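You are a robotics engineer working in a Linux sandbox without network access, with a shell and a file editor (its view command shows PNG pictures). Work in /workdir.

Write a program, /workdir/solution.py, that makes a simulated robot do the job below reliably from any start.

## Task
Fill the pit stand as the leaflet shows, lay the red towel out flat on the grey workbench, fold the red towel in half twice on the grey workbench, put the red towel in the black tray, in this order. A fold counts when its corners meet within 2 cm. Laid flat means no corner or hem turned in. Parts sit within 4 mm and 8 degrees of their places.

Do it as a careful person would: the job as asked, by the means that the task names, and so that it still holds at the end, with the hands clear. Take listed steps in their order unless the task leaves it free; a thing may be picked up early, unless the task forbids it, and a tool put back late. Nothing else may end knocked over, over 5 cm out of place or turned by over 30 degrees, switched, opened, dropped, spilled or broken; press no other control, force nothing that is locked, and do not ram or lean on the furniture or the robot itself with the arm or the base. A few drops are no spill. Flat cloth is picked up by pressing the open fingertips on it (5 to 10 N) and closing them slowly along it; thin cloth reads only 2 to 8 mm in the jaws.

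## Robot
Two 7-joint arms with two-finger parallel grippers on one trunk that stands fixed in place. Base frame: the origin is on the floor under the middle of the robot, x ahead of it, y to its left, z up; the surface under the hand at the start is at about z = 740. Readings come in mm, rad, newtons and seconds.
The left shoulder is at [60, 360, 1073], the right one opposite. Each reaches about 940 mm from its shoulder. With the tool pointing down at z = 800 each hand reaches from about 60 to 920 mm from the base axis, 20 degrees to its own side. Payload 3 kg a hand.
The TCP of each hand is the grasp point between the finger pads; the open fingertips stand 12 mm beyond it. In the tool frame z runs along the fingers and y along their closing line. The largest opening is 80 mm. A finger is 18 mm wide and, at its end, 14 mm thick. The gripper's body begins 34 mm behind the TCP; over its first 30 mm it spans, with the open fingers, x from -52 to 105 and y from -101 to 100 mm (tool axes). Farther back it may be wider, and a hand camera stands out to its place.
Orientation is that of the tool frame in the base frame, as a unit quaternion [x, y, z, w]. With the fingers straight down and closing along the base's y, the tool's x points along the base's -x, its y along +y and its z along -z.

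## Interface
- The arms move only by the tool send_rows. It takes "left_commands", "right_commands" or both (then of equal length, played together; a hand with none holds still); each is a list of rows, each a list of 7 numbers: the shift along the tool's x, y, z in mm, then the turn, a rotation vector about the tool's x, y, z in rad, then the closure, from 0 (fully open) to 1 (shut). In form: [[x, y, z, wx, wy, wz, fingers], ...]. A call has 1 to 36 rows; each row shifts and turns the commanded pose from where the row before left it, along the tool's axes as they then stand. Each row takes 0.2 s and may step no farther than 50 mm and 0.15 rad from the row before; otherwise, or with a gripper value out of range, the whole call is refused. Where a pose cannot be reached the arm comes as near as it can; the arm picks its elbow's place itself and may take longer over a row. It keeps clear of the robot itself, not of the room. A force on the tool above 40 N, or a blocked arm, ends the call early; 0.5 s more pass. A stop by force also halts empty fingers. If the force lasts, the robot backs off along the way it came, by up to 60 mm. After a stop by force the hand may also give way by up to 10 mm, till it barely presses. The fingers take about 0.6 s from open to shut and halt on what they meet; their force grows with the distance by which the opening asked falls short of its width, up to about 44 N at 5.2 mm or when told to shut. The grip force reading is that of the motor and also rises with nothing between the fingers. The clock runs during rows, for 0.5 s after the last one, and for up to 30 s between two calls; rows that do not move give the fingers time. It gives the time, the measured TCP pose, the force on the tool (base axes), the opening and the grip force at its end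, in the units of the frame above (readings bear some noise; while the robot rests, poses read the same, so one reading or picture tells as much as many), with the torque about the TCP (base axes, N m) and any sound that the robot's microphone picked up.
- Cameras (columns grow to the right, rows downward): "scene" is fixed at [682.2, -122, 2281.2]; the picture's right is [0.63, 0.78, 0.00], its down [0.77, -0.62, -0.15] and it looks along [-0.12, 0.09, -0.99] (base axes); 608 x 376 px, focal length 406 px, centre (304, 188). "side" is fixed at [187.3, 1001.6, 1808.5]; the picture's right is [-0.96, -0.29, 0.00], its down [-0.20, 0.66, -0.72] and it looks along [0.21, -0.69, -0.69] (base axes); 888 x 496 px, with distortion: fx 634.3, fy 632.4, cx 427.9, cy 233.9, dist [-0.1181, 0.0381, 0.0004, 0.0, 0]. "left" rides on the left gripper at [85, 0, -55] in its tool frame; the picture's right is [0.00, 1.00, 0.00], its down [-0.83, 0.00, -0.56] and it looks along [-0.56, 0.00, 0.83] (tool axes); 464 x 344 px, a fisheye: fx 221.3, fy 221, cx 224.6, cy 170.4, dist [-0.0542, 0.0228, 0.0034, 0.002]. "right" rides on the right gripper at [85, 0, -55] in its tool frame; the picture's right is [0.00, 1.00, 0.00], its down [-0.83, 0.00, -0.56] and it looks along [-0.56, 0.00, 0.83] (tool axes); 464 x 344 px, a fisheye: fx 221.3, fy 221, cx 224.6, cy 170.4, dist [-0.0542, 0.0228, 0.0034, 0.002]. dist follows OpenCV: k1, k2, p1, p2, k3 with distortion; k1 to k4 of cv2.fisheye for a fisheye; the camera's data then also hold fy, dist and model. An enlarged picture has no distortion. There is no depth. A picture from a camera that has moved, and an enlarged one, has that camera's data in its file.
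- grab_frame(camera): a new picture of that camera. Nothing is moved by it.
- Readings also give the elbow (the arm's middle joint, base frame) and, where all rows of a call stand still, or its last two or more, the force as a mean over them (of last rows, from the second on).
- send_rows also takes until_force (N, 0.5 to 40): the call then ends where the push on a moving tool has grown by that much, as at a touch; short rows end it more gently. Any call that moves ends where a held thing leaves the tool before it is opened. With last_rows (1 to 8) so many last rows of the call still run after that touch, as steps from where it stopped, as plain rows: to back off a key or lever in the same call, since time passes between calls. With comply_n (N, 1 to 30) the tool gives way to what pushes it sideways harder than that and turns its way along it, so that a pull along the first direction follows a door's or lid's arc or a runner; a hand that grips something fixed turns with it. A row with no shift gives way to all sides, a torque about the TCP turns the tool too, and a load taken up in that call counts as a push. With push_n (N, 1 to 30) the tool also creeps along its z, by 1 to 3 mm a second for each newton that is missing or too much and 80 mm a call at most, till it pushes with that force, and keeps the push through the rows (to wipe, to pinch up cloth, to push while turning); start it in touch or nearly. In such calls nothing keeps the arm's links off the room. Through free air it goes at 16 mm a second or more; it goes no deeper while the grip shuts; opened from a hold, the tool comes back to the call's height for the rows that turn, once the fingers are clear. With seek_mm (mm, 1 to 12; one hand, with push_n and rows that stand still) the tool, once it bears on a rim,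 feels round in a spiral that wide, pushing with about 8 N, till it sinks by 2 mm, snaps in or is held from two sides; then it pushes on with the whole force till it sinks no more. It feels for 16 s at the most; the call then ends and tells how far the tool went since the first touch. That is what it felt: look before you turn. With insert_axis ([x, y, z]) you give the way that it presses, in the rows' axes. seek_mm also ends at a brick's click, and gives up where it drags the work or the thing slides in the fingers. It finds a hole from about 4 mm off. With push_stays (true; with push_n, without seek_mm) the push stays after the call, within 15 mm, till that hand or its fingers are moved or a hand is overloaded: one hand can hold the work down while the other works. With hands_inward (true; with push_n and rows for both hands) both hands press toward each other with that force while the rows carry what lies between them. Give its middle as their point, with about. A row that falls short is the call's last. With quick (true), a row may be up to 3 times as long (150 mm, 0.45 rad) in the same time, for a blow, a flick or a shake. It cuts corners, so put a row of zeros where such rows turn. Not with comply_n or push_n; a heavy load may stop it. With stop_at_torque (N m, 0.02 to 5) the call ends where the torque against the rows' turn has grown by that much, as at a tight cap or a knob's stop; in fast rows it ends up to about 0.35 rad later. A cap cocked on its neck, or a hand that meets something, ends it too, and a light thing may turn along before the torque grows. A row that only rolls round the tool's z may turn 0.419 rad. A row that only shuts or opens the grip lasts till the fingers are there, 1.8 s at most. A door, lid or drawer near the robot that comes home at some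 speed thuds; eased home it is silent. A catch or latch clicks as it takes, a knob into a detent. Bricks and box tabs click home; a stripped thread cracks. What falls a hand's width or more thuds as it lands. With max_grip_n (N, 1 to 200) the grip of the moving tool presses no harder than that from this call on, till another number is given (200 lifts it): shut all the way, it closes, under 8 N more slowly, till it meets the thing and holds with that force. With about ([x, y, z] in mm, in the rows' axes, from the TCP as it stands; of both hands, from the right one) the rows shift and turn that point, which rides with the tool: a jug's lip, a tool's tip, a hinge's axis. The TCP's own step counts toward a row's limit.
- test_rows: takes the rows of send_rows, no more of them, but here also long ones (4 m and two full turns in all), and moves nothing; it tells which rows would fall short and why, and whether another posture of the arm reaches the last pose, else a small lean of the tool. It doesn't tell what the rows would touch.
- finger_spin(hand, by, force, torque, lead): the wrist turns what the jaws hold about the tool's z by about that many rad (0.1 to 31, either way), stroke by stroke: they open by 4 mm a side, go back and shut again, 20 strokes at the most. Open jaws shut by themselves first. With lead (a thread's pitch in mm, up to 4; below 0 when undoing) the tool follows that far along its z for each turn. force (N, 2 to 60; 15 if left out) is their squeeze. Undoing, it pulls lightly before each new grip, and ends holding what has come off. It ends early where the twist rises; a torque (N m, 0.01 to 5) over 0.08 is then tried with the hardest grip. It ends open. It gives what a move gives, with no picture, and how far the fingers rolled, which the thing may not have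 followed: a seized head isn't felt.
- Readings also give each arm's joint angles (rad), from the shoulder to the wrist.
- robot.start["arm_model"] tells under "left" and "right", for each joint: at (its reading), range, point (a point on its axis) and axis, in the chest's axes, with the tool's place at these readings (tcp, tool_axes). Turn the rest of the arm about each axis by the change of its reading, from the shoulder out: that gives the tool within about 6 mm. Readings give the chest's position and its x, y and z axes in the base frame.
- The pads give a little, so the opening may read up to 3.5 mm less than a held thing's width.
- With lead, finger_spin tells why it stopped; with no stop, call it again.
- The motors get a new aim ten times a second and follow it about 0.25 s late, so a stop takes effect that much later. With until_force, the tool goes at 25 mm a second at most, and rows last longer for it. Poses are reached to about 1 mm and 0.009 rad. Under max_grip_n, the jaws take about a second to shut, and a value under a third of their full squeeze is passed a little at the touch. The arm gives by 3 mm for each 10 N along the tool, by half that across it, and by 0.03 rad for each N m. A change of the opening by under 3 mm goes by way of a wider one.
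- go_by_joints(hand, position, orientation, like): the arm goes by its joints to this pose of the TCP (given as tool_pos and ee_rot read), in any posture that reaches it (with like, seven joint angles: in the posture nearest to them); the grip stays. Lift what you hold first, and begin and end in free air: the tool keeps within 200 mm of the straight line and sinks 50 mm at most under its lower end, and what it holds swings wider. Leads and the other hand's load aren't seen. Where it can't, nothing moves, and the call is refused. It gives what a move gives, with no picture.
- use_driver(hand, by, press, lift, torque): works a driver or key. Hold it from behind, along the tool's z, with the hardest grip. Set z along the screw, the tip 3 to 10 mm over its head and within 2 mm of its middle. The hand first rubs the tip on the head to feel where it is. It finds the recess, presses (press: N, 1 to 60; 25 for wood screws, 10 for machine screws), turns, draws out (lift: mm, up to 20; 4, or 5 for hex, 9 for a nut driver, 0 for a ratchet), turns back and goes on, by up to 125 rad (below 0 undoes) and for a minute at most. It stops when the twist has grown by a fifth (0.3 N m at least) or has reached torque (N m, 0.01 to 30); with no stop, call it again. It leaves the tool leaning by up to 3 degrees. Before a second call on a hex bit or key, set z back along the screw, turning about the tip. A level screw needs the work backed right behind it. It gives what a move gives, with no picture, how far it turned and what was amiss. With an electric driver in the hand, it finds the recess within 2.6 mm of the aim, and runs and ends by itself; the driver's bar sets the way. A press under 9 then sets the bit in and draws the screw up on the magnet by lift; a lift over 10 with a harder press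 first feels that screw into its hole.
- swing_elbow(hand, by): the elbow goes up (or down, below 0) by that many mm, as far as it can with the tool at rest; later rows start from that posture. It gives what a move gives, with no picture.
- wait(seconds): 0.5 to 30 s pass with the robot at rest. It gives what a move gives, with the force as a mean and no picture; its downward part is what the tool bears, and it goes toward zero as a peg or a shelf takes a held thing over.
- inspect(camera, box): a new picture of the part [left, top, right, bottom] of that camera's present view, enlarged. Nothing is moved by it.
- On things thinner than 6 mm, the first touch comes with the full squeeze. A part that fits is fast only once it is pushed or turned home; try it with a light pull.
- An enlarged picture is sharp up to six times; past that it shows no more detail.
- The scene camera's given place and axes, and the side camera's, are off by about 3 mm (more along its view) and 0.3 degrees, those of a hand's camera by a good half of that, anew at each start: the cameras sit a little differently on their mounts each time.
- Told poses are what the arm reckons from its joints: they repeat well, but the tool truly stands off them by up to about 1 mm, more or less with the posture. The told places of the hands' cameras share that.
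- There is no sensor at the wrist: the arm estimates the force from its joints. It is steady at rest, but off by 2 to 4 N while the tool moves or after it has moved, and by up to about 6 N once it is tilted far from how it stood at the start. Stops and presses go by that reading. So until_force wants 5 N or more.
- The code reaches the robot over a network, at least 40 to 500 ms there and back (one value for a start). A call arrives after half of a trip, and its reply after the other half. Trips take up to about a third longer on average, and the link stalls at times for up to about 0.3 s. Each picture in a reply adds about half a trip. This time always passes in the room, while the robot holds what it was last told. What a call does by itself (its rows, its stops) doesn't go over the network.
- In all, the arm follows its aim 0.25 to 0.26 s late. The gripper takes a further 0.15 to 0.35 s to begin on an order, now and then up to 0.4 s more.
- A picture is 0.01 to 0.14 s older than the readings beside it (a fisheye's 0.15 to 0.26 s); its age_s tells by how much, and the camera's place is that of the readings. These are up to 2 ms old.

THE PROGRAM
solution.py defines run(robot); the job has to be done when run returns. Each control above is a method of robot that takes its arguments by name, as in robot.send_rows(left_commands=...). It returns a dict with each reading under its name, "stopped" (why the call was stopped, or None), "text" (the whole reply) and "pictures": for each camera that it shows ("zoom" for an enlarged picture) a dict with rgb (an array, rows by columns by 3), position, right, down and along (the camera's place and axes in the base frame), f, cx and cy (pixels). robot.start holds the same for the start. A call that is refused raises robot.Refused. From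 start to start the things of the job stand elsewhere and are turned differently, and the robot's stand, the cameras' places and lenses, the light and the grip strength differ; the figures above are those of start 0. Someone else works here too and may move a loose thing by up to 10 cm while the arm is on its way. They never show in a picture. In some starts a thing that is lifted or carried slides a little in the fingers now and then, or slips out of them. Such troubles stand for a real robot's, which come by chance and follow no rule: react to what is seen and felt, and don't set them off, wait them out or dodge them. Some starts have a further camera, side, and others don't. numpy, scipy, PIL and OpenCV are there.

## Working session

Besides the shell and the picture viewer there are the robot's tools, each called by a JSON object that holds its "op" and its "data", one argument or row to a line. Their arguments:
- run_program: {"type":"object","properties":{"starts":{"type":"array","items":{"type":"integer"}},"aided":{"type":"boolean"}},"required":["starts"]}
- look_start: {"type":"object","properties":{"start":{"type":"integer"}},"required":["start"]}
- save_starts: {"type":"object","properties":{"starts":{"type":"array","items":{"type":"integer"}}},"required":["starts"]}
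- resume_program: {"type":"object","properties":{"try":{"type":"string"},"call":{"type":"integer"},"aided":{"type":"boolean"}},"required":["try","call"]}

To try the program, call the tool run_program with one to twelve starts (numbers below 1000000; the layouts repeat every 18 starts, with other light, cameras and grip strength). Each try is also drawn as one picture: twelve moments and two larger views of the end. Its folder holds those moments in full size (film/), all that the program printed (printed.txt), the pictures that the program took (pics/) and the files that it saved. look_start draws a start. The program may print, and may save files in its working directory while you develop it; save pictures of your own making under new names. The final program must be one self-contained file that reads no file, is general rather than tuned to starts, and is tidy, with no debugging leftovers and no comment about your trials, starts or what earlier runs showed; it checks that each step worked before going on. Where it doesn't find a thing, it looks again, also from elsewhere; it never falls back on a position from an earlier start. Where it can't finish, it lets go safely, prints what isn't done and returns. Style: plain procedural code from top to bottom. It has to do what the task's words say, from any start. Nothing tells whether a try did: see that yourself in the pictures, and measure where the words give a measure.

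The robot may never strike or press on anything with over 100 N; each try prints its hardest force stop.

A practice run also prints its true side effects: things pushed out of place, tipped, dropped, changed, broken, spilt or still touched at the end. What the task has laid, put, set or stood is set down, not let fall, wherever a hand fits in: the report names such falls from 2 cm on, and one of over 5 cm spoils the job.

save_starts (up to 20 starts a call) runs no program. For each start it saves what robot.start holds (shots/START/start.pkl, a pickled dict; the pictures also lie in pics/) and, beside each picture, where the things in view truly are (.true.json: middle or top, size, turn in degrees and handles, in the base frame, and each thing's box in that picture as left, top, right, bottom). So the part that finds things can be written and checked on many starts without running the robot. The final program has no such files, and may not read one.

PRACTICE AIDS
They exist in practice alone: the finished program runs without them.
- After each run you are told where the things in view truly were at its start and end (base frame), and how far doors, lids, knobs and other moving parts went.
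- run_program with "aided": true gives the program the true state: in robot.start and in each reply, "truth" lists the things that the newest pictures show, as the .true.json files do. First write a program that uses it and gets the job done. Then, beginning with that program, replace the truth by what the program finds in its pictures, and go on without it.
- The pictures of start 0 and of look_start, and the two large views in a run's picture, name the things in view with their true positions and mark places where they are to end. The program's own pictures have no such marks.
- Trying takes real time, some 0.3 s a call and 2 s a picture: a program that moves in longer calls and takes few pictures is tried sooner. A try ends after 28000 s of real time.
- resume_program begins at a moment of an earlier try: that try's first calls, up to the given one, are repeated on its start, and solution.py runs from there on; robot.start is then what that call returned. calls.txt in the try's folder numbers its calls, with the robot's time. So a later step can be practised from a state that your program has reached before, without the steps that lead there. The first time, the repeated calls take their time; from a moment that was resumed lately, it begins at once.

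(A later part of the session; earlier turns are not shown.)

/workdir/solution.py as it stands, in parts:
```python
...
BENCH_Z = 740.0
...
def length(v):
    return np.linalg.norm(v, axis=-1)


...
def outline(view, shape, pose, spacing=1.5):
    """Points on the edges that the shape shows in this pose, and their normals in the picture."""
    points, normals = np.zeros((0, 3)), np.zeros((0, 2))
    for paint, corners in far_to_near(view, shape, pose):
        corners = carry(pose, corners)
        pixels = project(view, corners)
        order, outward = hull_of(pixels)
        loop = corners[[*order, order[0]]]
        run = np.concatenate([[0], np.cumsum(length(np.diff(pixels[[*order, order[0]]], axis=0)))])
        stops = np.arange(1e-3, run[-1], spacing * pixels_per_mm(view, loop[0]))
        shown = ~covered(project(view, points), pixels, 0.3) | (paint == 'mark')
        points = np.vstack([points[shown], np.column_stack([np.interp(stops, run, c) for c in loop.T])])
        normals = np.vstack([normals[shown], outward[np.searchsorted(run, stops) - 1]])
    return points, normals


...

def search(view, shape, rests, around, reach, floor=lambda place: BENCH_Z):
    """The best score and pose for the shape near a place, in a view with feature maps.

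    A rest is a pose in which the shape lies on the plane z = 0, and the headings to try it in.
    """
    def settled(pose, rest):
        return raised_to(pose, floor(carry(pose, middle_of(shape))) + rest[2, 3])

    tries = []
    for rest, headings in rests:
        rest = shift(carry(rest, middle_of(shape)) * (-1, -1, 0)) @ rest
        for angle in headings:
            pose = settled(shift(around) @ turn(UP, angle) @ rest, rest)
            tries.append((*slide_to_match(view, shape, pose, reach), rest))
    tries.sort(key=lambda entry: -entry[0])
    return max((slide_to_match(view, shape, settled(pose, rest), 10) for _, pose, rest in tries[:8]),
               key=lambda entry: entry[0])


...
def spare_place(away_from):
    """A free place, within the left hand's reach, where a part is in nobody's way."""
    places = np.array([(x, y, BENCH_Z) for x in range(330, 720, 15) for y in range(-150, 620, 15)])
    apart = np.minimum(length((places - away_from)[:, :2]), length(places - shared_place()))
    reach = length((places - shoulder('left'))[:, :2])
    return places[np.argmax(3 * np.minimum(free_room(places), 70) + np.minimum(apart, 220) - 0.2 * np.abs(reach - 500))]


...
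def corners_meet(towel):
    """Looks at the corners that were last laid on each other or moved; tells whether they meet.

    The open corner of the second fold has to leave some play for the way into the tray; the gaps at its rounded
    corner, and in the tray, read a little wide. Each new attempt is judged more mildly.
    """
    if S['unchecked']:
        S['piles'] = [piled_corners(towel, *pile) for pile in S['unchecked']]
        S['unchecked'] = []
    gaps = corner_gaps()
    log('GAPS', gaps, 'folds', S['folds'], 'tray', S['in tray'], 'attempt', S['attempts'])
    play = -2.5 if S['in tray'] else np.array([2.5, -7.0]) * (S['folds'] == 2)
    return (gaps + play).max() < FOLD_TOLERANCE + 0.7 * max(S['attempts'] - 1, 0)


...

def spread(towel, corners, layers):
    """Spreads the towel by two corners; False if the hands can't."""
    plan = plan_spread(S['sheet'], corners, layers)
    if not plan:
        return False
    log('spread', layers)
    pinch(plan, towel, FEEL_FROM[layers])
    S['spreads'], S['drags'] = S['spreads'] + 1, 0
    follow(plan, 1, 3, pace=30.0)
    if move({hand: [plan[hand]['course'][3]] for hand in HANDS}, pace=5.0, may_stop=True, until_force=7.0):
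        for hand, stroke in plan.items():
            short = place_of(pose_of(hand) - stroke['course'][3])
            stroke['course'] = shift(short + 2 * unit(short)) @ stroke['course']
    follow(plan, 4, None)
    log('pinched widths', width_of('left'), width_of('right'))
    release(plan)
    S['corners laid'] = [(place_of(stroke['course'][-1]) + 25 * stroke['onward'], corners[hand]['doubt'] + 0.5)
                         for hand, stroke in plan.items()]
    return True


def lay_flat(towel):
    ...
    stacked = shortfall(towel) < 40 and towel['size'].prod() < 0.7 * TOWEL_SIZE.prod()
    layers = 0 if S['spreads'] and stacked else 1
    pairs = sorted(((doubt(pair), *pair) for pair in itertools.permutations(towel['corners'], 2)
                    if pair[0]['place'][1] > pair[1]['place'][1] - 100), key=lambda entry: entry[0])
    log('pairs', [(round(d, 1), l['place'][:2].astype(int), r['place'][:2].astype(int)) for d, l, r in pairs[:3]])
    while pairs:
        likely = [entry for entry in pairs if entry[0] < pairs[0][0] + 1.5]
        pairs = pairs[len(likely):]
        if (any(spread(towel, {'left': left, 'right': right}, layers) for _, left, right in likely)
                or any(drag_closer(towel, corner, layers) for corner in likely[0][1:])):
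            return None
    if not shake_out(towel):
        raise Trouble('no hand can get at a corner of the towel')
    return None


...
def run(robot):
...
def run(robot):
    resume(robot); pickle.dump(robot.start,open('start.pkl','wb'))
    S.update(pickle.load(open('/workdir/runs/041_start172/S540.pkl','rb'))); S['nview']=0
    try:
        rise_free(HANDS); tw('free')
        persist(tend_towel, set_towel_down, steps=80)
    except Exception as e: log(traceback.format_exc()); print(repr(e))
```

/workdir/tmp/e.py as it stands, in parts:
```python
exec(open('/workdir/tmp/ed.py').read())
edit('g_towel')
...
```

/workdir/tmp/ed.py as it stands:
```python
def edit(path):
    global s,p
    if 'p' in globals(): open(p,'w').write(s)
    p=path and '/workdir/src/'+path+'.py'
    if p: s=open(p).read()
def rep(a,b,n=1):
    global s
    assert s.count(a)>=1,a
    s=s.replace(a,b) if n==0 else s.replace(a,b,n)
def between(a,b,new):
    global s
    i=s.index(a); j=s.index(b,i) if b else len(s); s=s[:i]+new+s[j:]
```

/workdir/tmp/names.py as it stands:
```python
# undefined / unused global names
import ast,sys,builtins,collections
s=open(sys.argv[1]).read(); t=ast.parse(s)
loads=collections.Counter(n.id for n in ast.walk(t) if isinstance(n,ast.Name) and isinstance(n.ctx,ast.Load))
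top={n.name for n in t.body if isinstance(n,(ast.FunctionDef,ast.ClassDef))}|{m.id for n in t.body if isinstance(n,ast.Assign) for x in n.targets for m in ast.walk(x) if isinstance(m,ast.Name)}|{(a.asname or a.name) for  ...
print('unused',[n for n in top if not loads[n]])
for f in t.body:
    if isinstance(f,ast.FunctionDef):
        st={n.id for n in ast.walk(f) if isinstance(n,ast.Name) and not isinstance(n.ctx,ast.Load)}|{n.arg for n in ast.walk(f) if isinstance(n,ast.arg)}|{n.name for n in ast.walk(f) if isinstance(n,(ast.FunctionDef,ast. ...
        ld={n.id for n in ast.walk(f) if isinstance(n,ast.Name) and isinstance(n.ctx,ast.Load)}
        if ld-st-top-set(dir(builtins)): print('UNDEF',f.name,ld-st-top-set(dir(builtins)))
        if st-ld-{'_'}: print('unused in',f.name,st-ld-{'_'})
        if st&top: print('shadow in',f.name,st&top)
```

```bash
cd /workdir && python3 - <<'E'
exec(open('/workdir/tmp/ed.py').read())
edit('c_fit')
rep("        run = np.concatenate(","        walked = np.concatenate(")
rep("np.arange(1e-3, run[-1],","np.arange(1e-3, walked[-1],")
rep("np.interp(stops, run, c)","np.interp(stops, walked, c)")
rep("np.searchsorted(run, stops)","np.searchsorted(walked, stops)")
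rep("lambda place: BENCH_Z","lambda _: BENCH_Z")
edit('e_stand')
rep("    apart = np.minimum(length((places - away_from)","    distance = np.minimum(length((places - away_from)")
rep("np.minimum(apart, 220)","np.minimum(distance, 220)")
edit('g_towel')
rep("def spread(towel,","def spread_out(towel,")
rep("any(spread(towel,","any(spread_out(towel,")
edit('f_cloth')
rep("np.array([2.5, -7.0])","np.array([1.0, -7.0])")
edit(None)
E
./final && python3 tmp/names.py solution.py; grep -n "#" solution.py | grep -v "# ------" | cut -c1-170; grep -n -i "print(" solution.py; cp solution.py tmp/sol_046.py
```

```text
2570 lines; longest 135
unused ['run']
22:# What the program has learned so far in this run.
135:# Balls that cover the right arm when it stands straight up: link, place from the shoulder, radius.
143:# Balls that cover the hand and its camera, and one finger at zero opening: place from the TCP, radius.
639:# Hue, its tolerance, least and most saturation, least and most brightness against the bench's.
705:# A shape is a list of convex pieces, stacked along z from the middle of the thing's foot. A piece has
706:# the thing's 'own' colour, is 'pale', or is a flat 'mark' of which only the rim shows.
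884:# The parts in the order of the leaflet's steps, each with its hole as the leaflet shows it from above.
894:# The boxes that the arms keep clear of. Those of the bench are the walls beside and behind it.
1053:        # Silver is as grey as the bench, so it is told by its contrast and by what has changed.
1170:# How far from its foot a part is gripped: from its top end, from its side, and a driver that stands on its head.
1174:# Where else a lying part may be gripped, if something lies close beside it.
1176:# The turn about its axis after which a part looks the same.
1178:# How freely a part shifts along and turns about the axes of the tool that holds it.
1991:# The fingertips' way into the tray: along its diagonal, from its middle, and above the bench.
1993:# By the layers that are pinched at a hem (0: only the topmost, away from the hem): the opening, the hand's slant,
1994:# and the height from which the fingertips feel their way down.
1998:# By the layers that are folded over: how far short of their goal the fingers stop, since they have gathered some cloth,
1999:# and how far to the side, since the upper layers shift back in the next fold and on the way into the tray.
2002:# Gathering a hem draws the towel over the bench. By the layers: how far it was drawn, and how far the stroke moves on.
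2006:# A slide of the tray is a shift along x and y and a turn about its middle. So far off its place the tray may be left.
1799:def footprint(view, middle, reach, layers):
1808:    mask = ndimage.binary_opening(footprint(view, middle, reach, layers) > 0.5)
1918:    known = footprint(towel['view'], corner, 26, towel['layers'])
1919:    misfit = cv2.matchTemplate(footprint(view, corner + expected, 54, towel['layers']), known, cv2.TM_SQDIFF) / known.size
1930:    red = sample(view['rgb'], pixels)[..., 0] * (footprint(view, place, 45, layers) > 0.5) * in_picture(view, pixels)
2565:        print(f'The stand is filled, and the towel lies folded in the tray, its corners about {corner_gaps()[0]:.0f} mm apart.')
2567:        print(f'Stopped, because {trouble}. Not done: {"; ".join(what_is_left())}.')
```

{"op": "run_program", "data": {
  "starts": [180,181,182,183,184,185,186,187,188,189,190,191]
}}

```text
start 180: the program ran to its end; ended at 1040 s after 524 calls; force stops 0; side effects: none; picture: runs/046_start180/film.png
truly, at the start (base frame, mm): pit stand middle [379.0, 261.0, 751.0], turned -93.0 degrees; red oil tube middle [669.0, 347.0, 785.0], turned -147.0 degrees; yellow oil tube middle [491.0, 424.0, 779.0], turned -97.0 degrees; green oil tube middle [648.0, 21.0, 779.0], turned -144.0 degrees; hard case battery middle [595.0, -4.0, 769.0], turned 101.0 degrees; hard case battery middle [709.0, 110.0, 769.0], turned 22.0 degrees; purple nut driver middle [546.0, 240.0, 754.0], turned -90.0 degrees; orange nut driver middle [546.0, 336.0, 754.0], turned -90.0 degrees; teal nut driver middle [546.0, 144.0, 754.0], turned -90.0 degrees; pink nut driver middle [546.0, 288.0, 754.0], turned -90.0 degrees; silver nut driver middle [546.0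, 192.0, 754.0], turned -90.0 degrees; red towel middle [719.0, -340.0, 758.0], its own corners [[694.0, -332.0, 743.0], [641.0, -429.0, 743.0], [859.0, -381.0, 744.0], [698.0, -188.0, 744.0]], 38% lying open; grey workbench top [720.0, -10.0, 740.0], turned 90.0 degrees; towel tray top [439.0, -352.0, 744.0], turned -89.0 degrees; pit kit board middle [580.0, 240.0, 743.0], turned -90.0 degrees; black tray middle [439.0, -352.0, 755.0], turned -89.0 degrees
truly, at the end (base frame, mm): pit stand middle [379.0, 261.0, 751.0], turned -93.0 degrees; red oil tube middle [408.0, 337.0, 784.0], turned 166.0 degrees; yellow oil tube middle [406.0, 295.0, 784.0], turned -48.0 degrees; green oil tube middle [404.0, 254.0, 784.0], turned -134.0 degrees; hard case battery middle [403.0, 213.0, 774.0], turned -92.0 degrees; hard case battery middle [401.0, 176.0, 774.0], turned 88.0 degrees; purple nut driver middle [355.0, 348.0, 791.0], turned 147.0 degrees; orange nut driver middle [353.0, 305.0, 791.0], turned 27.0 degrees; teal nut driver middle [351.0, 262.0, 791.0], turned -33.0 degrees; pink nut driver middle [349.0, 219.0, 791.0], turned 27.0 degrees; silver nut driver middle [347.0, 176.0, 791.0], turned -33.0 degrees; red towel middle [425.0, -363.0, 755.0], its own corners [[496.0, -291.0, 747.0], [503.0, -290.0, 752.0], [504.0, -294.0, 759.0], [489.0, -291.0, 767.0]], 27% lying open; grey workbench top [720.0, -10.0, 740.0], turned 90.0 degrees; towel tray top [430.0, -352.0, 744.0], turned -89.0 degrees; black tray middle [430.0, -352.0, 755.0], turned -89.0 degrees
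The stand is filled, and the towel lies folded in the tray, its corners about 14 mm apart.

start 181: the program ran to its end; ended at 999 s after 599 calls; force stops 0; side effects: none; picture: runs/046_start181/film.png
truly, at the start (base frame, mm): pit stand middle [455.0, 257.0, 751.0], turned -100.0 degrees; red oil tube middle [576.0, -14.0, 779.0], turned -140.0 degrees; yellow oil tube middle [736.0, 9.0, 779.0], turned 77.0 degrees; green oil tube middle [426.0, 83.0, 779.0], turned 127.0 degrees; hard case battery middle [610.0, -66.0, 769.0], turned 3.0 degrees; hard case battery middle [776.0, 153.0, 769.0], turned -141.0 degrees; purple nut driver middle [596.0, 190.0, 754.0], turned -90.0 degrees; orange nut driver middle [596.0, 286.0, 754.0], turned -90.0 degrees; teal nut driver middle [596.0, 94.0, 754.0], turned -90.0 degrees; pink nut driver middle [596.0, 238.0, 754.0], turned -90.0 degrees; silver nut driver middle [596.0, 142.0, 754.0], turned -90.0 degrees; red towel middle [773.0, -359.0, 759.0], its own corners [[750.0, -349.0, 743.0], [692.0, -447.0, 743.0], [911.0, -406.0, 744.0], [758.0, -210.0, 744.0]], 39% lying open; grey workbench top [770.0, -60.0, 740.0], turned 90.0 degrees; towel tray top [493.0, -435.0, 744.0], turned -85.0 degrees; black tray middle [493.0, -435.0, 755.0], turned -85.0 degrees; pit kit board middle [630.0, 190.0, 743.0], turned -90.0 degrees
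truly, at the end (base frame, mm): pit stand middle [454.0, 259.0, 751.0], turned -100.0 degrees; red oil tube middle [493.0, 332.0, 784.0], turned -150.0 degrees; yellow oil tube middle [485.0, 290.0, 784.0], turned -81.0 degrees; green oil tube middle [478.0, 248.0, 784.0], turned 162.0 degrees; hard case battery middle [471.0, 209.0, 774.0], turned 80.0 degrees; hard case battery middle [465.0, 172.0, 774.0], turned -101.0 degrees; purple nut driver middle [442.0, 349.0, 791.0], turned -161.0 degrees; orange nut driver middle [434.0, 307.0, 791.0], turned 20.0 degrees; teal nut driver middle [426.0, 264.0, 791.0], turned -40.0 degrees; pink nut driver middle [418.0, 222.0, 791.0], turned 20.0 degrees; silver nut driver middle [411.0, 180.0, 791.0], turned -40.0 degrees; red towel middle [496.0, -443.0, 756.0], its own corners [[569.0, -363.0, 750.0], [571.0, -368.0, 755.0], [575.0, -376.0, 758.0], [558.0, -369.0, 767.0]], 27% lying open; grey workbench top [770.0, -60.0, 740.0], turned 90.0 degrees; towel tray top [491.0, -436.0, 744.0], turned -85.0 degrees; black tray middle [491.0, -436.0, 755.0], turned -85.0 degrees
The stand is filled, and the towel lies folded in the tray, its corners about 17 mm apart.

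start 182: the program ran to its end; ended at 1092 s after 604 calls; force stops 0; side effects: none; picture: runs/046_start182/film.png
truly, at the start (base frame, mm): pit stand middle [446.0, 336.0, 751.0], turned -101.0 degrees; red oil tube middle [754.0, 160.0, 779.0], turned -24.0 degrees; yellow oil tube middle [591.0, 508.0, 779.0], turned -92.0 degrees; green oil tube middle [744.0, 327.0, 779.0], turned 42.0 degrees; hard case battery middle [530.0, 484.0, 769.0], turned -163.0 degrees; hard case battery middle [687.0, 141.0, 769.0], turned -6.0 degrees; purple nut driver middle [596.0, 290.0, 754.0], turned -90.0 degrees; orange nut driver middle [596.0, 386.0, 754.0], turned -90.0 degrees; teal nut driver middle [596.0, 194.0, 754.0], turned -90.0 degrees; pink nut driver middle [596.0, 338.0, 754.0], turned -90.0 degrees; silver nut driver middle [596.0, 242.0, 754.0], turned -90.0 degrees; red towel middle [778.0, -360.0, 759.0], its own corners [[756.0, -335.0, 743.0], [670.0, -404.0, 743.0], [888.0, -458.0, 744.0], [825.0, -215.0, 744.0]], 38% lying open; grey workbench top [770.0, 40.0, 740.0], turned 90.0 degrees; towel tray top [489.0, -333.0, 744.0], turned -89.0 degrees; pit kit board middle [630.0, 290.0, 743.0], turned -90.0 degrees; black tray middle [489.0, -333.0, 755.0], turned -89.0 degrees
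truly, at the end (base frame, mm): pit stand middle [446.0, 336.0, 751.0], turned -101.0 degrees; red oil tube middle [486.0, 408.0, 784.0], turned -65.0 degrees; yellow oil tube middle [478.0, 367.0, 784.0], turned -87.0 degrees; green oil tube middle [470.0, 325.0, 784.0], turned 103.0 degrees; hard case battery middle [462.0, 286.0, 774.0], turned -101.0 degrees; hard case battery middle [455.0, 248.0, 774.0], turned 79.0 degrees; purple nut driver middle [435.0, 426.0, 791.0], turned 79.0 degrees; orange nut driver middle [427.0, 383.0, 791.0], turned 19.0 degrees; teal nut driver middle [419.0, 341.0, 791.0], turned -41.0 degrees; pink nut driver middle [410.0, 299.0, 791.0], turned 20.0 degrees; silver nut driver middle [402.0, 257.0, 791.0], turned 19.0 degrees; red towel middle [488.0, -335.0, 756.0], its own corners [[561.0, -251.0, 747.0], [559.0, -261.0, 753.0], [555.0, -265.0, 759.0], [552.0, -255.0, 765.0]], 27% lying open; grey workbench top [770.0, 40.0, 740.0], turned 90.0 degrees; towel tray top [494.0, -335.0, 744.0], turned -90.0 degrees; black tray middle [494.0, -335.0, 755.0], turned -90.0 degrees
The stand is filled, and the towel lies folded in the tray, its corners about 7 mm apart.

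start 183: the program ran to its end; ended at 911 s after 564 calls; force stops 0; side effects: none; picture: runs/046_start183/film.png
truly, at the start (base frame, mm): pit stand middle [326.0, 386.0, 751.0], turned -86.0 degrees; red oil tube middle [520.0, 205.0, 779.0], turned -15.0 degrees; yellow oil tube middle [646.0, 307.0, 779.0], turned 105.0 degrees; green oil tube middle [576.0, 413.0, 785.0], turned -38.0 degrees; hard case battery middle [683.0, 374.0, 769.0], turned 145.0 degrees; hard case battery middle [410.0, 178.0, 769.0], turned -75.0 degrees; purple nut driver middle [496.0, 340.0, 754.0], turned -90.0 degrees; orange nut driver middle [496.0, 436.0, 754.0], turned -90.0 degrees; teal nut driver middle [496.0, 244.0, 754.0], turned -90.0 degrees; pink nut driver middle [496.0, 388.0, 754.0], turned -90.0 degrees; silver nut driver middle [496.0, 292.0, 754.0], turned -90.0 degrees; red towel middle [699.0, -229.0, 759.0], its own corners [[665.0, -208.0, 743.0], [618.0, -326.0, 743.0], [835.0, -288.0, 744.0], [668.0, -76.0, 744.0]], 42% lying open; grey workbench top [670.0, 90.0, 740.0], turned 90.0 degrees; towel tray top [393.0, -282.0, 744.0], turned -96.0 degrees; pit kit board middle [530.0, 340.0, 743.0], turned -90.0 degrees; pit stand leaflet middle [840.0, 264.0, 873.0], turned -95.0 degrees
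truly, at the end (base frame, mm): pit stand middle [327.0, 386.0, 751.0], turned -86.0 degrees; red oil tube middle [346.0, 465.0, 784.0], turned -83.0 degrees; yellow oil tube middle [349.0, 424.0, 784.0], turned 171.0 degrees; green oil tube middle [353.0, 382.0, 784.0], turned 92.0 degrees; hard case battery middle [356.0, 342.0, 774.0], turned -86.0 degrees; hard case battery middle [359.0, 304.0, 774.0], turned -86.0 degrees; purple nut driver middle [292.0, 469.0, 791.0], turned 153.0 degrees; orange nut driver middle [296.0, 427.0, 791.0], turned -26.0 degrees; teal nut driver middle [299.0, 383.0, 791.0], turned 94.0 degrees; pink nut driver middle [302.0, 340.0, 791.0], turned 35.0 degrees; silver nut driver middle [305.0, 298.0, 791.0], turned 35.0 degrees; red towel middle [396.0, -282.0, 755.0], its own corners [[476.0, -218.0, 747.0], [484.0, -219.0, 755.0], [482.0, -225.0, 760.0], [469.0, -221.0, 769.0]], 27% lying open; grey workbench top [670.0, 90.0, 740.0], turned 90.0 degrees; towel tray top [388.0, -286.0, 744.0], turned -96.0 degrees; black tray middle [388.0, -286.0, 755.0], turned -96.0 degrees
The stand is filled, and the towel lies folded in the tray, its corners about 14 mm apart.

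start 184: the program ran to its end; ended at 957 s after 603 calls; force stops 0; side effects: none; picture: runs/046_start184/film.png
truly, at the start (base frame, mm): pit stand middle [387.0, 262.0, 751.0], turned -97.0 degrees; red oil tube middle [724.0, 90.0, 779.0], turned 100.0 degrees; yellow oil tube middle [573.0, 404.0, 779.0], turned 76.0 degrees; green oil tube middle [717.0, 183.0, 779.0], turned -37.0 degrees; hard case battery middle [543.0, 86.0, 769.0], turned -61.0 degrees; hard case battery middle [718.0, 257.0, 769.0], turned 145.0 degrees; purple nut driver middle [546.0, 240.0, 754.0], turned -90.0 degrees; orange nut driver middle [546.0, 336.0, 754.0], turned -90.0 degrees; teal nut driver middle [546.0, 144.0, 754.0], turned -90.0 degrees; pink nut driver middle [546.0, 288.0, 754.0], turned -90.0 degrees; silver nut driver middle [546.0, 192.0, 754.0], turned -90.0 degrees; red towel middle [735.0, -366.0, 758.0], its own corners [[715.0, -350.0, 743.0], [627.0, -408.0, 743.0], [859.0, -451.0, 744.0], [787.0, -225.0, 744.0]], 36% lying open; grey workbench top [720.0, -10.0, 740.0], turned 90.0 degrees; towel tray top [435.0, -377.0, 744.0], turned -91.0 degrees; pit kit board middle [580.0, 240.0, 743.0], turned -90.0 degrees; pit stand leaflet middle [855.0, 140.0, 873.0], turned -90.0 degrees
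truly, at the end (base frame, mm): pit stand middle [385.0, 260.0, 751.0], turned -97.0 degrees; red oil tube middle [420.0, 334.0, 784.0], turned -175.0 degrees; yellow oil tube middle [415.0, 292.0, 784.0], turned 80.0 degrees; green oil tube middle [410.0, 250.0, 784.0], turned 42.0 degrees; hard case battery middle [400.0, 173.0, 774.0], turned 83.0 degrees; hard case battery middle [405.0, 211.0, 774.0], turned -97.0 degrees; purple nut driver middle [367.0, 348.0, 791.0], turned 83.0 degrees; orange nut driver middle [362.0, 306.0, 791.0], turned 23.0 degrees; teal nut driver middle [357.0, 263.0, 791.0], turned -37.0 degrees; pink nut driver middle [352.0, 221.0, 791.0], turned 23.0 degrees; silver nut driver middle [346.0, 178.0, 791.0], turned -37.0 degrees; red towel middle [432.0, -377.0, 756.0], its own corners [[508.0, -300.0, 747.0], [513.0, -312.0, 752.0], [513.0, -314.0, 758.0], [500.0, -310.0, 767.0]], 27% lying open; grey workbench top [720.0, -10.0, 740.0], turned 90.0 degrees; towel tray top [430.0, -375.0, 744.0], turned -92.0 degrees; black tray middle [430.0, -375.0, 755.0], turned -92.0 degrees
The stand is filled, and the towel lies folded in the tray, its corners about 14 mm apart.

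start 185: the program ran to its end; ended at 916 s after 561 calls; force stops 0; side effects: none; picture: runs/046_start185/film.png
truly, at the start (base frame, mm): pit stand middle [332.0, 299.0, 751.0], turned -95.0 degrees; red oil tube middle [669.0, 175.0, 779.0], turned 86.0 degrees; yellow oil tube middle [480.0, 156.0, 779.0], turned 0.0 degrees; green oil tube middle [672.0, 223.0, 779.0], turned 12.0 degrees; hard case battery middle [586.0, 377.0, 775.0], turned -158.0 degrees; hard case battery middle [649.0, 355.0, 769.0], turned 6.0 degrees; purple nut driver middle [496.0, 290.0, 754.0], turned -90.0 degrees; orange nut driver middle [496.0, 386.0, 754.0], turned -90.0 degrees; teal nut driver middle [496.0, 194.0, 754.0], turned -90.0 degrees; pink nut driver middle [496.0, 338.0, 754.0], turned -90.0 degrees; silver nut driver middle [496.0, 242.0, 754.0], turned -90.0 degrees; red towel middle [686.0, -277.0, 758.0], its own corners [[669.0, -256.0, 743.0], [577.0, -317.0, 743.0], [793.0, -378.0, 743.0], [739.0, -134.0, 744.0]], 37% lying open; grey workbench top [670.0, 40.0, 740.0], turned 90.0 degrees; towel tray top [398.0, -271.0, 744.0], turned -80.0 degrees; pit kit board middle [530.0, 290.0, 743.0], turned -90.0 degrees; pit stand leaflet middle [835.0, 201.0, 873.0], turned -95.0 degrees
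truly, at the end (base frame, mm): pit stand middle [331.0, 297.0, 751.0], turned -95.0 degrees; red oil tube middle [364.0, 373.0, 784.0], turned -148.0 degrees; yellow oil tube middle [361.0, 330.0, 784.0], turned -164.0 degrees; green oil tube middle [357.0, 289.0, 784.0], turned 128.0 degrees; hard case battery middle [349.0, 211.0, 774.0], turned -94.0 degrees; hard case battery middle [353.0, 249.0, 774.0], turned 85.0 degrees; purple nut driver middle [311.0, 385.0, 791.0], turned 145.0 degrees; orange nut driver middle [307.0, 342.0, 791.0], turned 25.0 degrees; teal nut driver middle [304.0, 300.0, 791.0], turned 25.0 degrees; pink nut driver middle [299.0, 257.0, 791.0], turned 24.0 degrees; silver nut driver middle [296.0, 214.0, 791.0], turned 25.0 degrees; red towel middle [395.0, -265.0, 756.0], its own corners [[444.0, -164.0, 749.0], [450.0, -179.0, 753.0], [452.0, -189.0, 759.0], [451.0, -182.0, 766.0]], 28% lying open; grey workbench top [670.0, 40.0, 740.0], turned 90.0 degrees; towel tray top [398.0, -271.0, 744.0], turned -80.0 degrees; black tray middle [398.0, -271.0, 755.0], turned -80.0 degrees
The stand is filled, and the towel lies folded in the tray, its corners about 16 mm apart.

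start 186: the program ran to its end; ended at 997 s after 573 calls; force stops 0; side effects: none; picture: runs/046_start186/film.png
truly, at the start (base frame, mm): pit stand middle [347.0, 393.0, 751.0], turned -91.0 degrees; red oil tube middle [540.0, 24.0, 779.0], turned 47.0 degrees; yellow oil tube middle [661.0, 339.0, 779.0], turned -126.0 degrees; green oil tube middle [667.0, 290.0, 779.0], turned -157.0 degrees; hard case battery middle [601.0, 156.0, 769.0], turned 86.0 degrees; hard case battery middle [394.0, 214.0, 769.0], turned 71.0 degrees; purple nut driver middle [496.0, 290.0, 754.0], turned -90.0 degrees; orange nut driver middle [496.0, 386.0, 754.0], turned -90.0 degrees; teal nut driver middle [496.0, 194.0, 754.0], turned -90.0 degrees; pink nut driver middle [496.0, 338.0, 754.0], turned -90.0 degrees; silver nut driver middle [496.0, 242.0, 754.0], turned -90.0 degrees; red towel middle [681.0, -319.0, 758.0], its own corners [[659.0, -302.0, 743.0], [576.0, -370.0, 743.0], [800.0, -406.0, 744.0], [726.0, -185.0, 744.0]], 36% lying open; grey workbench top [670.0, 40.0, 740.0], turned 90.0 degrees; towel tray top [383.0, -277.0, 744.0], turned -92.0 degrees; black tray middle [383.0, -277.0, 755.0], turned -92.0 degrees; pit kit board middle [530.0, 290.0, 743.0], turned -90.0 degrees
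truly, at the end (base frame, mm): pit stand middle [347.0, 393.0, 751.0], turned -91.0 degrees; red oil tube middle [374.0, 470.0, 784.0], turned -148.0 degrees; yellow oil tube middle [374.0, 427.0, 784.0], turned -28.0 degrees; green oil tube middle [373.0, 386.0, 784.0], turned -54.0 degrees; hard case battery middle [373.0, 346.0, 774.0], turned -91.0 degrees; hard case battery middle [372.0, 308.0, 774.0], turned 89.0 degrees; purple nut driver middle [321.0, 479.0, 791.0], turned 150.0 degrees; orange nut driver middle [320.0, 436.0, 791.0], turned 28.0 degrees; teal nut driver middle [319.0, 393.0, 791.0], turned 29.0 degrees; pink nut driver middle [319.0, 350.0, 791.0], turned 30.0 degrees; silver nut driver middle [318.0, 307.0, 791.0], turned 29.0 degrees; red towel middle [380.0, -280.0, 756.0], its own corners [[452.0, -210.0, 747.0], [453.0, -207.0, 752.0], [461.0, -208.0, 757.0], [449.0, -208.0, 768.0]], 26% lying open; grey workbench top [670.0, 40.0, 740.0], turned 90.0 degrees; towel tray top [382.0, -276.0, 744.0], turned -92.0 degrees; black tray middle [382.0, -276.0, 755.0], turned -92.0 degrees
The stand is filled, and the towel lies folded in the tray, its corners about 12 mm apart.

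start 187: the program ran to its end; ended at 969 s after 519 calls; force stops 0; side effects: none; picture: runs/046_start187/film.png
truly, at the start (base frame, mm): pit stand middle [394.0, 264.0, 751.0], turned -85.0 degrees; red oil tube middle [500.0, 91.0, 779.0], turned 121.0 degrees; yellow oil tube middle [576.0, 465.0, 779.0], turned -32.0 degrees; green oil tube middle [559.0, 65.0, 779.0], turned 178.0 degrees; hard case battery middle [669.0, 254.0, 775.0], turned 131.0 degrees; hard case battery middle [704.0, 345.0, 769.0], turned -166.0 degrees; purple nut driver middle [546.0, 240.0, 754.0], turned -90.0 degrees; orange nut driver middle [546.0, 336.0, 754.0], turned -90.0 degrees; teal nut driver middle [546.0, 144.0, 754.0], turned -90.0 degrees; pink nut driver middle [546.0, 288.0, 754.0], turned -90.0 degrees; silver nut driver middle [546.0, 192.0, 754.0], turned -90.0 degrees; red towel middle [723.0, -408.0, 759.0], its own corners [[709.0, -388.0, 743.0], [619.0, -460.0, 743.0], [827.0, -511.0, 744.0], [744.0, -276.0, 743.0]], 35% lying open; grey workbench top [720.0, -10.0, 740.0], turned 90.0 degrees; towel tray top [438.0, -249.0, 744.0], turned -93.0 degrees; black tray middle [438.0, -249.0, 755.0], turned -93.0 degrees; pit kit board middle [580.0, 240.0, 743.0], turned -90.0 degrees
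truly, at the end (base frame, mm): pit stand middle [393.0, 265.0, 751.0], turned -85.0 degrees; red oil tube middle [412.0, 345.0, 784.0], turned -177.0 degrees; yellow oil tube middle [416.0, 303.0, 784.0], turned 38.0 degrees; green oil tube middle [419.0, 261.0, 784.0], turned -146.0 degrees; hard case battery middle [423.0, 221.0, 774.0], turned -85.0 degrees; hard case battery middle [426.0, 184.0, 774.0], turned -85.0 degrees; purple nut driver middle [358.0, 349.0, 791.0], turned 95.0 degrees; orange nut driver middle [362.0, 306.0, 791.0], turned 35.0 degrees; teal nut driver middle [365.0, 263.0, 791.0], turned -25.0 degrees; pink nut driver middle [369.0, 220.0, 791.0], turned 34.0 degrees; silver nut driver middle [372.0, 177.0, 791.0], turned -26.0 degrees; red towel middle [438.0, -258.0, 757.0], its own corners [[520.0, -186.0, 747.0], [520.0, -195.0, 753.0], [515.0, -194.0, 759.0], [511.0, -194.0, 766.0]], 26% lying open; grey workbench top [720.0, -10.0, 740.0], turned 90.0 degrees; towel tray top [438.0, -250.0, 744.0], turned -93.0 degrees; black tray middle [438.0, -250.0, 755.0], turned -93.0 degrees
The stand is filled, and the towel lies folded in the tray, its corners about 12 mm apart.

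start 188: the program ran to its end; ended at 2173 s after 1172 calls; force stops 0; side effects: none; picture: runs/046_start188/film.png
truly, at the start (base frame, mm): pit stand middle [436.0, 435.0, 751.0], turned -81.0 degrees; red oil tube middle [534.0, 42.0, 779.0], turned -47.0 degrees; yellow oil tube middle [592.0, 502.0, 779.0], turned -127.0 degrees; green oil tube middle [678.0, 362.0, 785.0], turned 145.0 degrees; hard case battery middle [504.0, 181.0, 769.0], turned -31.0 degrees; hard case battery middle [536.0, 504.0, 769.0], turned 175.0 degrees; purple nut driver middle [597.0, 340.0, 754.0], turned -88.0 degrees; orange nut driver middle [593.0, 436.0, 754.0], turned -88.0 degrees; teal nut driver middle [600.0, 244.0, 754.0], turned -88.0 degrees; pink nut driver middle [595.0, 388.0, 754.0], turned -88.0 degrees; silver nut driver middle [598.0, 292.0, 754.0], turned -88.0 degrees; red towel middle [791.0, -252.0, 758.0], its own corners [[771.0, -233.0, 743.0], [684.0, -299.0, 743.0], [910.0, -343.0, 744.0], [828.0, -101.0, 744.0]], 38% lying open; grey workbench top [770.0, 90.0, 740.0], turned 90.0 degrees; towel tray top [514.0, -200.0, 744.0], turned -85.0 degrees; black tray middle [514.0, -200.0, 755.0], turned -85.0 degrees; pit kit board middle [631.0, 341.0, 743.0], turned -88.0 degrees
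truly, at the end (base frame, mm): pit stand middle [432.0, 435.0, 751.0], turned -82.0 degrees; red oil tube middle [448.0, 516.0, 784.0], turned -42.0 degrees; yellow oil tube middle [453.0, 474.0, 784.0], turned -29.0 degrees; green oil tube middle [459.0, 432.0, 784.0], turned -147.0 degrees; hard case battery middle [465.0, 393.0, 774.0], turned 98.0 degrees; hard case battery middle [471.0, 356.0, 774.0], turned 98.0 degrees; purple nut driver middle [392.0, 517.0, 791.0], turned -142.0 degrees; orange nut driver middle [399.0, 474.0, 791.0], turned -22.0 degrees; teal nut driver middle [405.0, 431.0, 791.0], turned 38.0 degrees; pink nut driver middle [411.0, 389.0, 791.0], turned 38.0 degrees; silver nut driver middle [417.0, 346.0, 791.0], turned 38.0 degrees; red towel middle [522.0, -210.0, 756.0], its own corners [[605.0, -146.0, 753.0], [596.0, -139.0, 747.0], [602.0, -149.0, 770.0], [607.0, -147.0, 758.0]], 27% lying open; grey workbench top [770.0, 90.0, 740.0], turned 90.0 degrees; towel tray top [513.0, -200.0, 744.0], turned -87.0 degrees; black tray middle [513.0, -200.0, 755.0], turned -87.0 degrees
The stand is filled, and the towel lies folded in the tray, its corners about 14 mm apart.

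start 189: the program ran to its end; ended at 1228 s after 730 calls; force stops 0; side effects: none; picture: runs/046_start189/film.png
truly, at the start (base frame, mm): pit stand middle [355.0, 290.0, 751.0], turned -90.0 degrees; red oil tube middle [630.0, 122.0, 779.0], turned 15.0 degrees; yellow oil tube middle [665.0, 214.0, 779.0], turned 144.0 degrees; green oil tube middle [678.0, 303.0, 779.0], turned 95.0 degrees; hard case battery middle [275.0, 328.0, 769.0], turned 21.0 degrees; hard case battery middle [681.0, 389.0, 769.0], turned 72.0 degrees; purple nut driver middle [496.0, 290.0, 754.0], turned -90.0 degrees; orange nut driver middle [496.0, 386.0, 754.0], turned -90.0 degrees; teal nut driver middle [496.0, 194.0, 754.0], turned -90.0 degrees; pink nut driver middle [496.0, 338.0, 754.0], turned -90.0 degrees; silver nut driver middle [496.0, 242.0, 754.0], turned -90.0 degrees; red towel middle [686.0, -309.0, 758.0], its own corners [[666.0, -287.0, 743.0], [573.0, -346.0, 743.0], [814.0, -394.0, 744.0], [749.0, -176.0, 744.0]], 37% lying open; grey workbench top [670.0, 40.0, 740.0], turned 90.0 degrees; towel tray top [395.0, -267.0, 744.0], turned -87.0 degrees; pit kit board middle [530.0, 290.0, 743.0], turned -90.0 degrees; pit stand leaflet middle [838.0, 211.0, 873.0], turned -84.0 degrees
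truly, at the end (base frame, mm): pit stand middle [355.0, 290.0, 751.0], turned -90.0 degrees; red oil tube middle [380.0, 368.0, 784.0], turned -16.0 degrees; yellow oil tube middle [381.0, 326.0, 784.0], turned -138.0 degrees; green oil tube middle [380.0, 284.0, 784.0], turned 132.0 degrees; hard case battery middle [381.0, 243.0, 774.0], turned 90.0 degrees; hard case battery middle [381.0, 205.0, 774.0], turned 90.0 degrees; purple nut driver middle [327.0, 375.0, 791.0], turned 149.0 degrees; orange nut driver middle [327.0, 333.0, 791.0], turned 30.0 degrees; teal nut driver middle [327.0, 290.0, 791.0], turned 30.0 degrees; pink nut driver middle [326.0, 247.0, 791.0], turned 31.0 degrees; silver nut driver middle [327.0, 204.0, 791.0], turned -30.0 degrees; red towel middle [408.0, -265.0, 756.0], its own corners [[473.0, -194.0, 767.0], [489.0, -197.0, 756.0], [484.0, -197.0, 752.0], [483.0, -193.0, 747.0]], 27% lying open; grey workbench top [670.0, 40.0, 740.0], turned 90.0 degrees; towel tray top [394.0, -267.0, 744.0], turned -86.0 degrees; black tray middle [394.0, -267.0, 755.0], turned -86.0 degrees
The stand is filled, and the towel lies folded in the tray, its corners about 15 mm apart.

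start 190: the program ran to its end; ended at 1101 s after 632 calls; force stops 0; side effects: none; picture: runs/046_start190/film.png
truly, at the start (base frame, mm): pit stand middle [338.0, 290.0, 751.0], turned -95.0 degrees; red oil tube middle [637.0, 399.0, 779.0], turned -152.0 degrees; yellow oil tube middle [581.0, 153.0, 779.0], turned 77.0 degrees; green oil tube middle [492.0, 132.0, 779.0], turned 115.0 degrees; hard case battery middle [588.0, 93.0, 769.0], turned -4.0 degrees; hard case battery middle [677.0, 289.0, 769.0], turned 3.0 degrees; purple nut driver middle [496.0, 340.0, 754.0], turned -90.0 degrees; orange nut driver middle [496.0, 436.0, 754.0], turned -90.0 degrees; teal nut driver middle [496.0, 244.0, 754.0], turned -90.0 degrees; pink nut driver middle [496.0, 388.0, 754.0], turned -90.0 degrees; silver nut driver middle [496.0, 292.0, 754.0], turned -90.0 degrees; red towel middle [680.0, -238.0, 760.0], its own corners [[657.0, -218.0, 743.0], [593.0, -320.0, 743.0], [814.0, -295.0, 744.0], [676.0, -93.0, 744.0]], 37% lying open; grey workbench top [670.0, 90.0, 740.0], turned 90.0 degrees; towel tray top [394.0, -277.0, 744.0], turned -84.0 degrees; pit kit board middle [530.0, 340.0, 743.0], turned -90.0 degrees; pit stand leaflet middle [831.0, 251.0, 873.0], turned -90.0 degrees
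truly, at the end (base frame, mm): pit stand middle [337.0, 289.0, 751.0], turned -95.0 degrees; red oil tube middle [370.0, 364.0, 784.0], turned 154.0 degrees; yellow oil tube middle [366.0, 322.0, 784.0], turned -80.0 degrees; green oil tube middle [362.0, 280.0, 784.0], turned -99.0 degrees; hard case battery middle [358.0, 241.0, 774.0], turned 85.0 degrees; hard case battery middle [355.0, 203.0, 774.0], turned 85.0 degrees; purple nut driver middle [317.0, 377.0, 791.0], turned 23.0 degrees; orange nut driver middle [313.0, 334.0, 791.0], turned 24.0 degrees; teal nut driver middle [309.0, 292.0, 791.0], turned 24.0 degrees; pink nut driver middle [305.0, 249.0, 791.0], turned 24.0 degrees; silver nut driver middle [301.0, 206.0, 791.0], turned 24.0 degrees; red towel middle [398.0, -278.0, 756.0], its own corners [[460.0, -191.0, 747.0], [455.0, -212.0, 779.0], [466.0, -205.0, 763.0], [465.0, -196.0, 761.0]], 27% lying open; grey workbench top [670.0, 90.0, 740.0], turned 90.0 degrees; towel tray top [395.0, -276.0, 744.0], turned -84.0 degrees; black tray middle [395.0, -276.0, 755.0], turned -84.0 degrees
The stand is filled, and the towel lies folded in the tray, its corners about 16 mm apart.

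start 191: the program ran to its end; ended at 973 s after 528 calls; force stops 0; side effects: none; picture: runs/046_start191/film.png
truly, at the start (base frame, mm): pit stand middle [407.0, 298.0, 751.0], turned -95.0 degrees; red oil tube middle [706.0, 58.0, 779.0], turned -171.0 degrees; yellow oil tube middle [693.0, 219.0, 779.0], turned -133.0 degrees; green oil tube middle [598.0, 27.0, 779.0], turned 68.0 degrees; hard case battery middle [521.0, 443.0, 769.0], turned 21.0 degrees; hard case battery middle [711.0, 327.0, 769.0], turned -136.0 degrees; purple nut driver middle [546.0, 240.0, 754.0], turned -90.0 degrees; orange nut driver middle [546.0, 336.0, 754.0], turned -90.0 degrees; teal nut driver middle [546.0, 144.0, 754.0], turned -90.0 degrees; pink nut driver middle [546.0, 288.0, 754.0], turned -90.0 degrees; silver nut driver middle [546.0, 192.0, 754.0], turned -90.0 degrees; red towel middle [717.0, -341.0, 759.0], its own corners [[699.0, -321.0, 743.0], [611.0, -387.0, 743.0], [825.0, -440.0, 744.0], [767.0, -205.0, 743.0]], 37% lying open; grey workbench top [720.0, -10.0, 740.0], turned 90.0 degrees; towel tray top [446.0, -360.0, 744.0], turned -95.0 degrees; pit kit board middle [580.0, 240.0, 743.0], turned -90.0 degrees; black tray middle [446.0, -360.0, 755.0], turned -95.0 degrees
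truly, at the end (base frame, mm): pit stand middle [407.0, 298.0, 751.0], turned -95.0 degrees; red oil tube middle [440.0, 373.0, 784.0], turned -69.0 degrees; yellow oil tube middle [437.0, 331.0, 784.0], turned -108.0 degrees; green oil tube middle [432.0, 289.0, 784.0], turned 73.0 degrees; hard case battery middle [425.0, 212.0, 774.0], turned 85.0 degrees; hard case battery middle [429.0, 250.0, 774.0], turned -96.0 degrees; purple nut driver middle [387.0, 387.0, 791.0], turned -155.0 degrees; orange nut driver middle [384.0, 343.0, 791.0], turned 24.0 degrees; teal nut driver middle [380.0, 301.0, 791.0], turned -36.0 degrees; pink nut driver middle [376.0, 258.0, 791.0], turned 24.0 degrees; silver nut driver middle [371.0, 215.0, 791.0], turned -36.0 degrees; red towel middle [460.0, -356.0, 756.0], its own corners [[539.0, -284.0, 747.0], [543.0, -291.0, 750.0], [543.0, -296.0, 758.0], [529.0, -291.0, 768.0]], 27% lying open; grey workbench top [720.0, -10.0, 740.0], turned 90.0 degrees; towel tray top [446.0, -362.0, 744.0], turned -95.0 degrees; black tray middle [446.0, -362.0, 755.0], turned -95.0 degrees
The stand is filled, and the towel lies folded in the tray, its corners about 14 mm apart.
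```

```bash
cd /workdir; ls; ls src; wc -l src/*; ls -d */ | head -50; ls tries 2>/dev/null | tail
```

```text
__pycache__
final
mk
pics
runs
shots
solution.py
src
start0
tmp
a_core.py
b_cam.py
c_fit.py
d_scene.py
dev.py
e_stand.py
f_cloth.py
g_towel.py
h_run.py
shim.py
x0.py
x1.py
x2.py
x3.py
x4.py
x5.py
x6.py
x7.py
   527 src/a_core.py
   109 src/b_cam.py
   245 src/c_fit.py
   288 src/d_scene.py
    52 src/dev.py
   628 src/e_stand.py
   203 src/f_cloth.py
   573 src/g_towel.py
    31 src/h_run.py
    18 src/shim.py
   106 src/x0.py
     6 src/x1.py
    22 src/x2.py
     3 src/x3.py
     5 src/x4.py
    11 src/x5.py
    12 src/x6.py
     7 src/x7.py
  2846 total
__pycache__/
pics/
runs/
shots/
src/
start0/
tmp/
```

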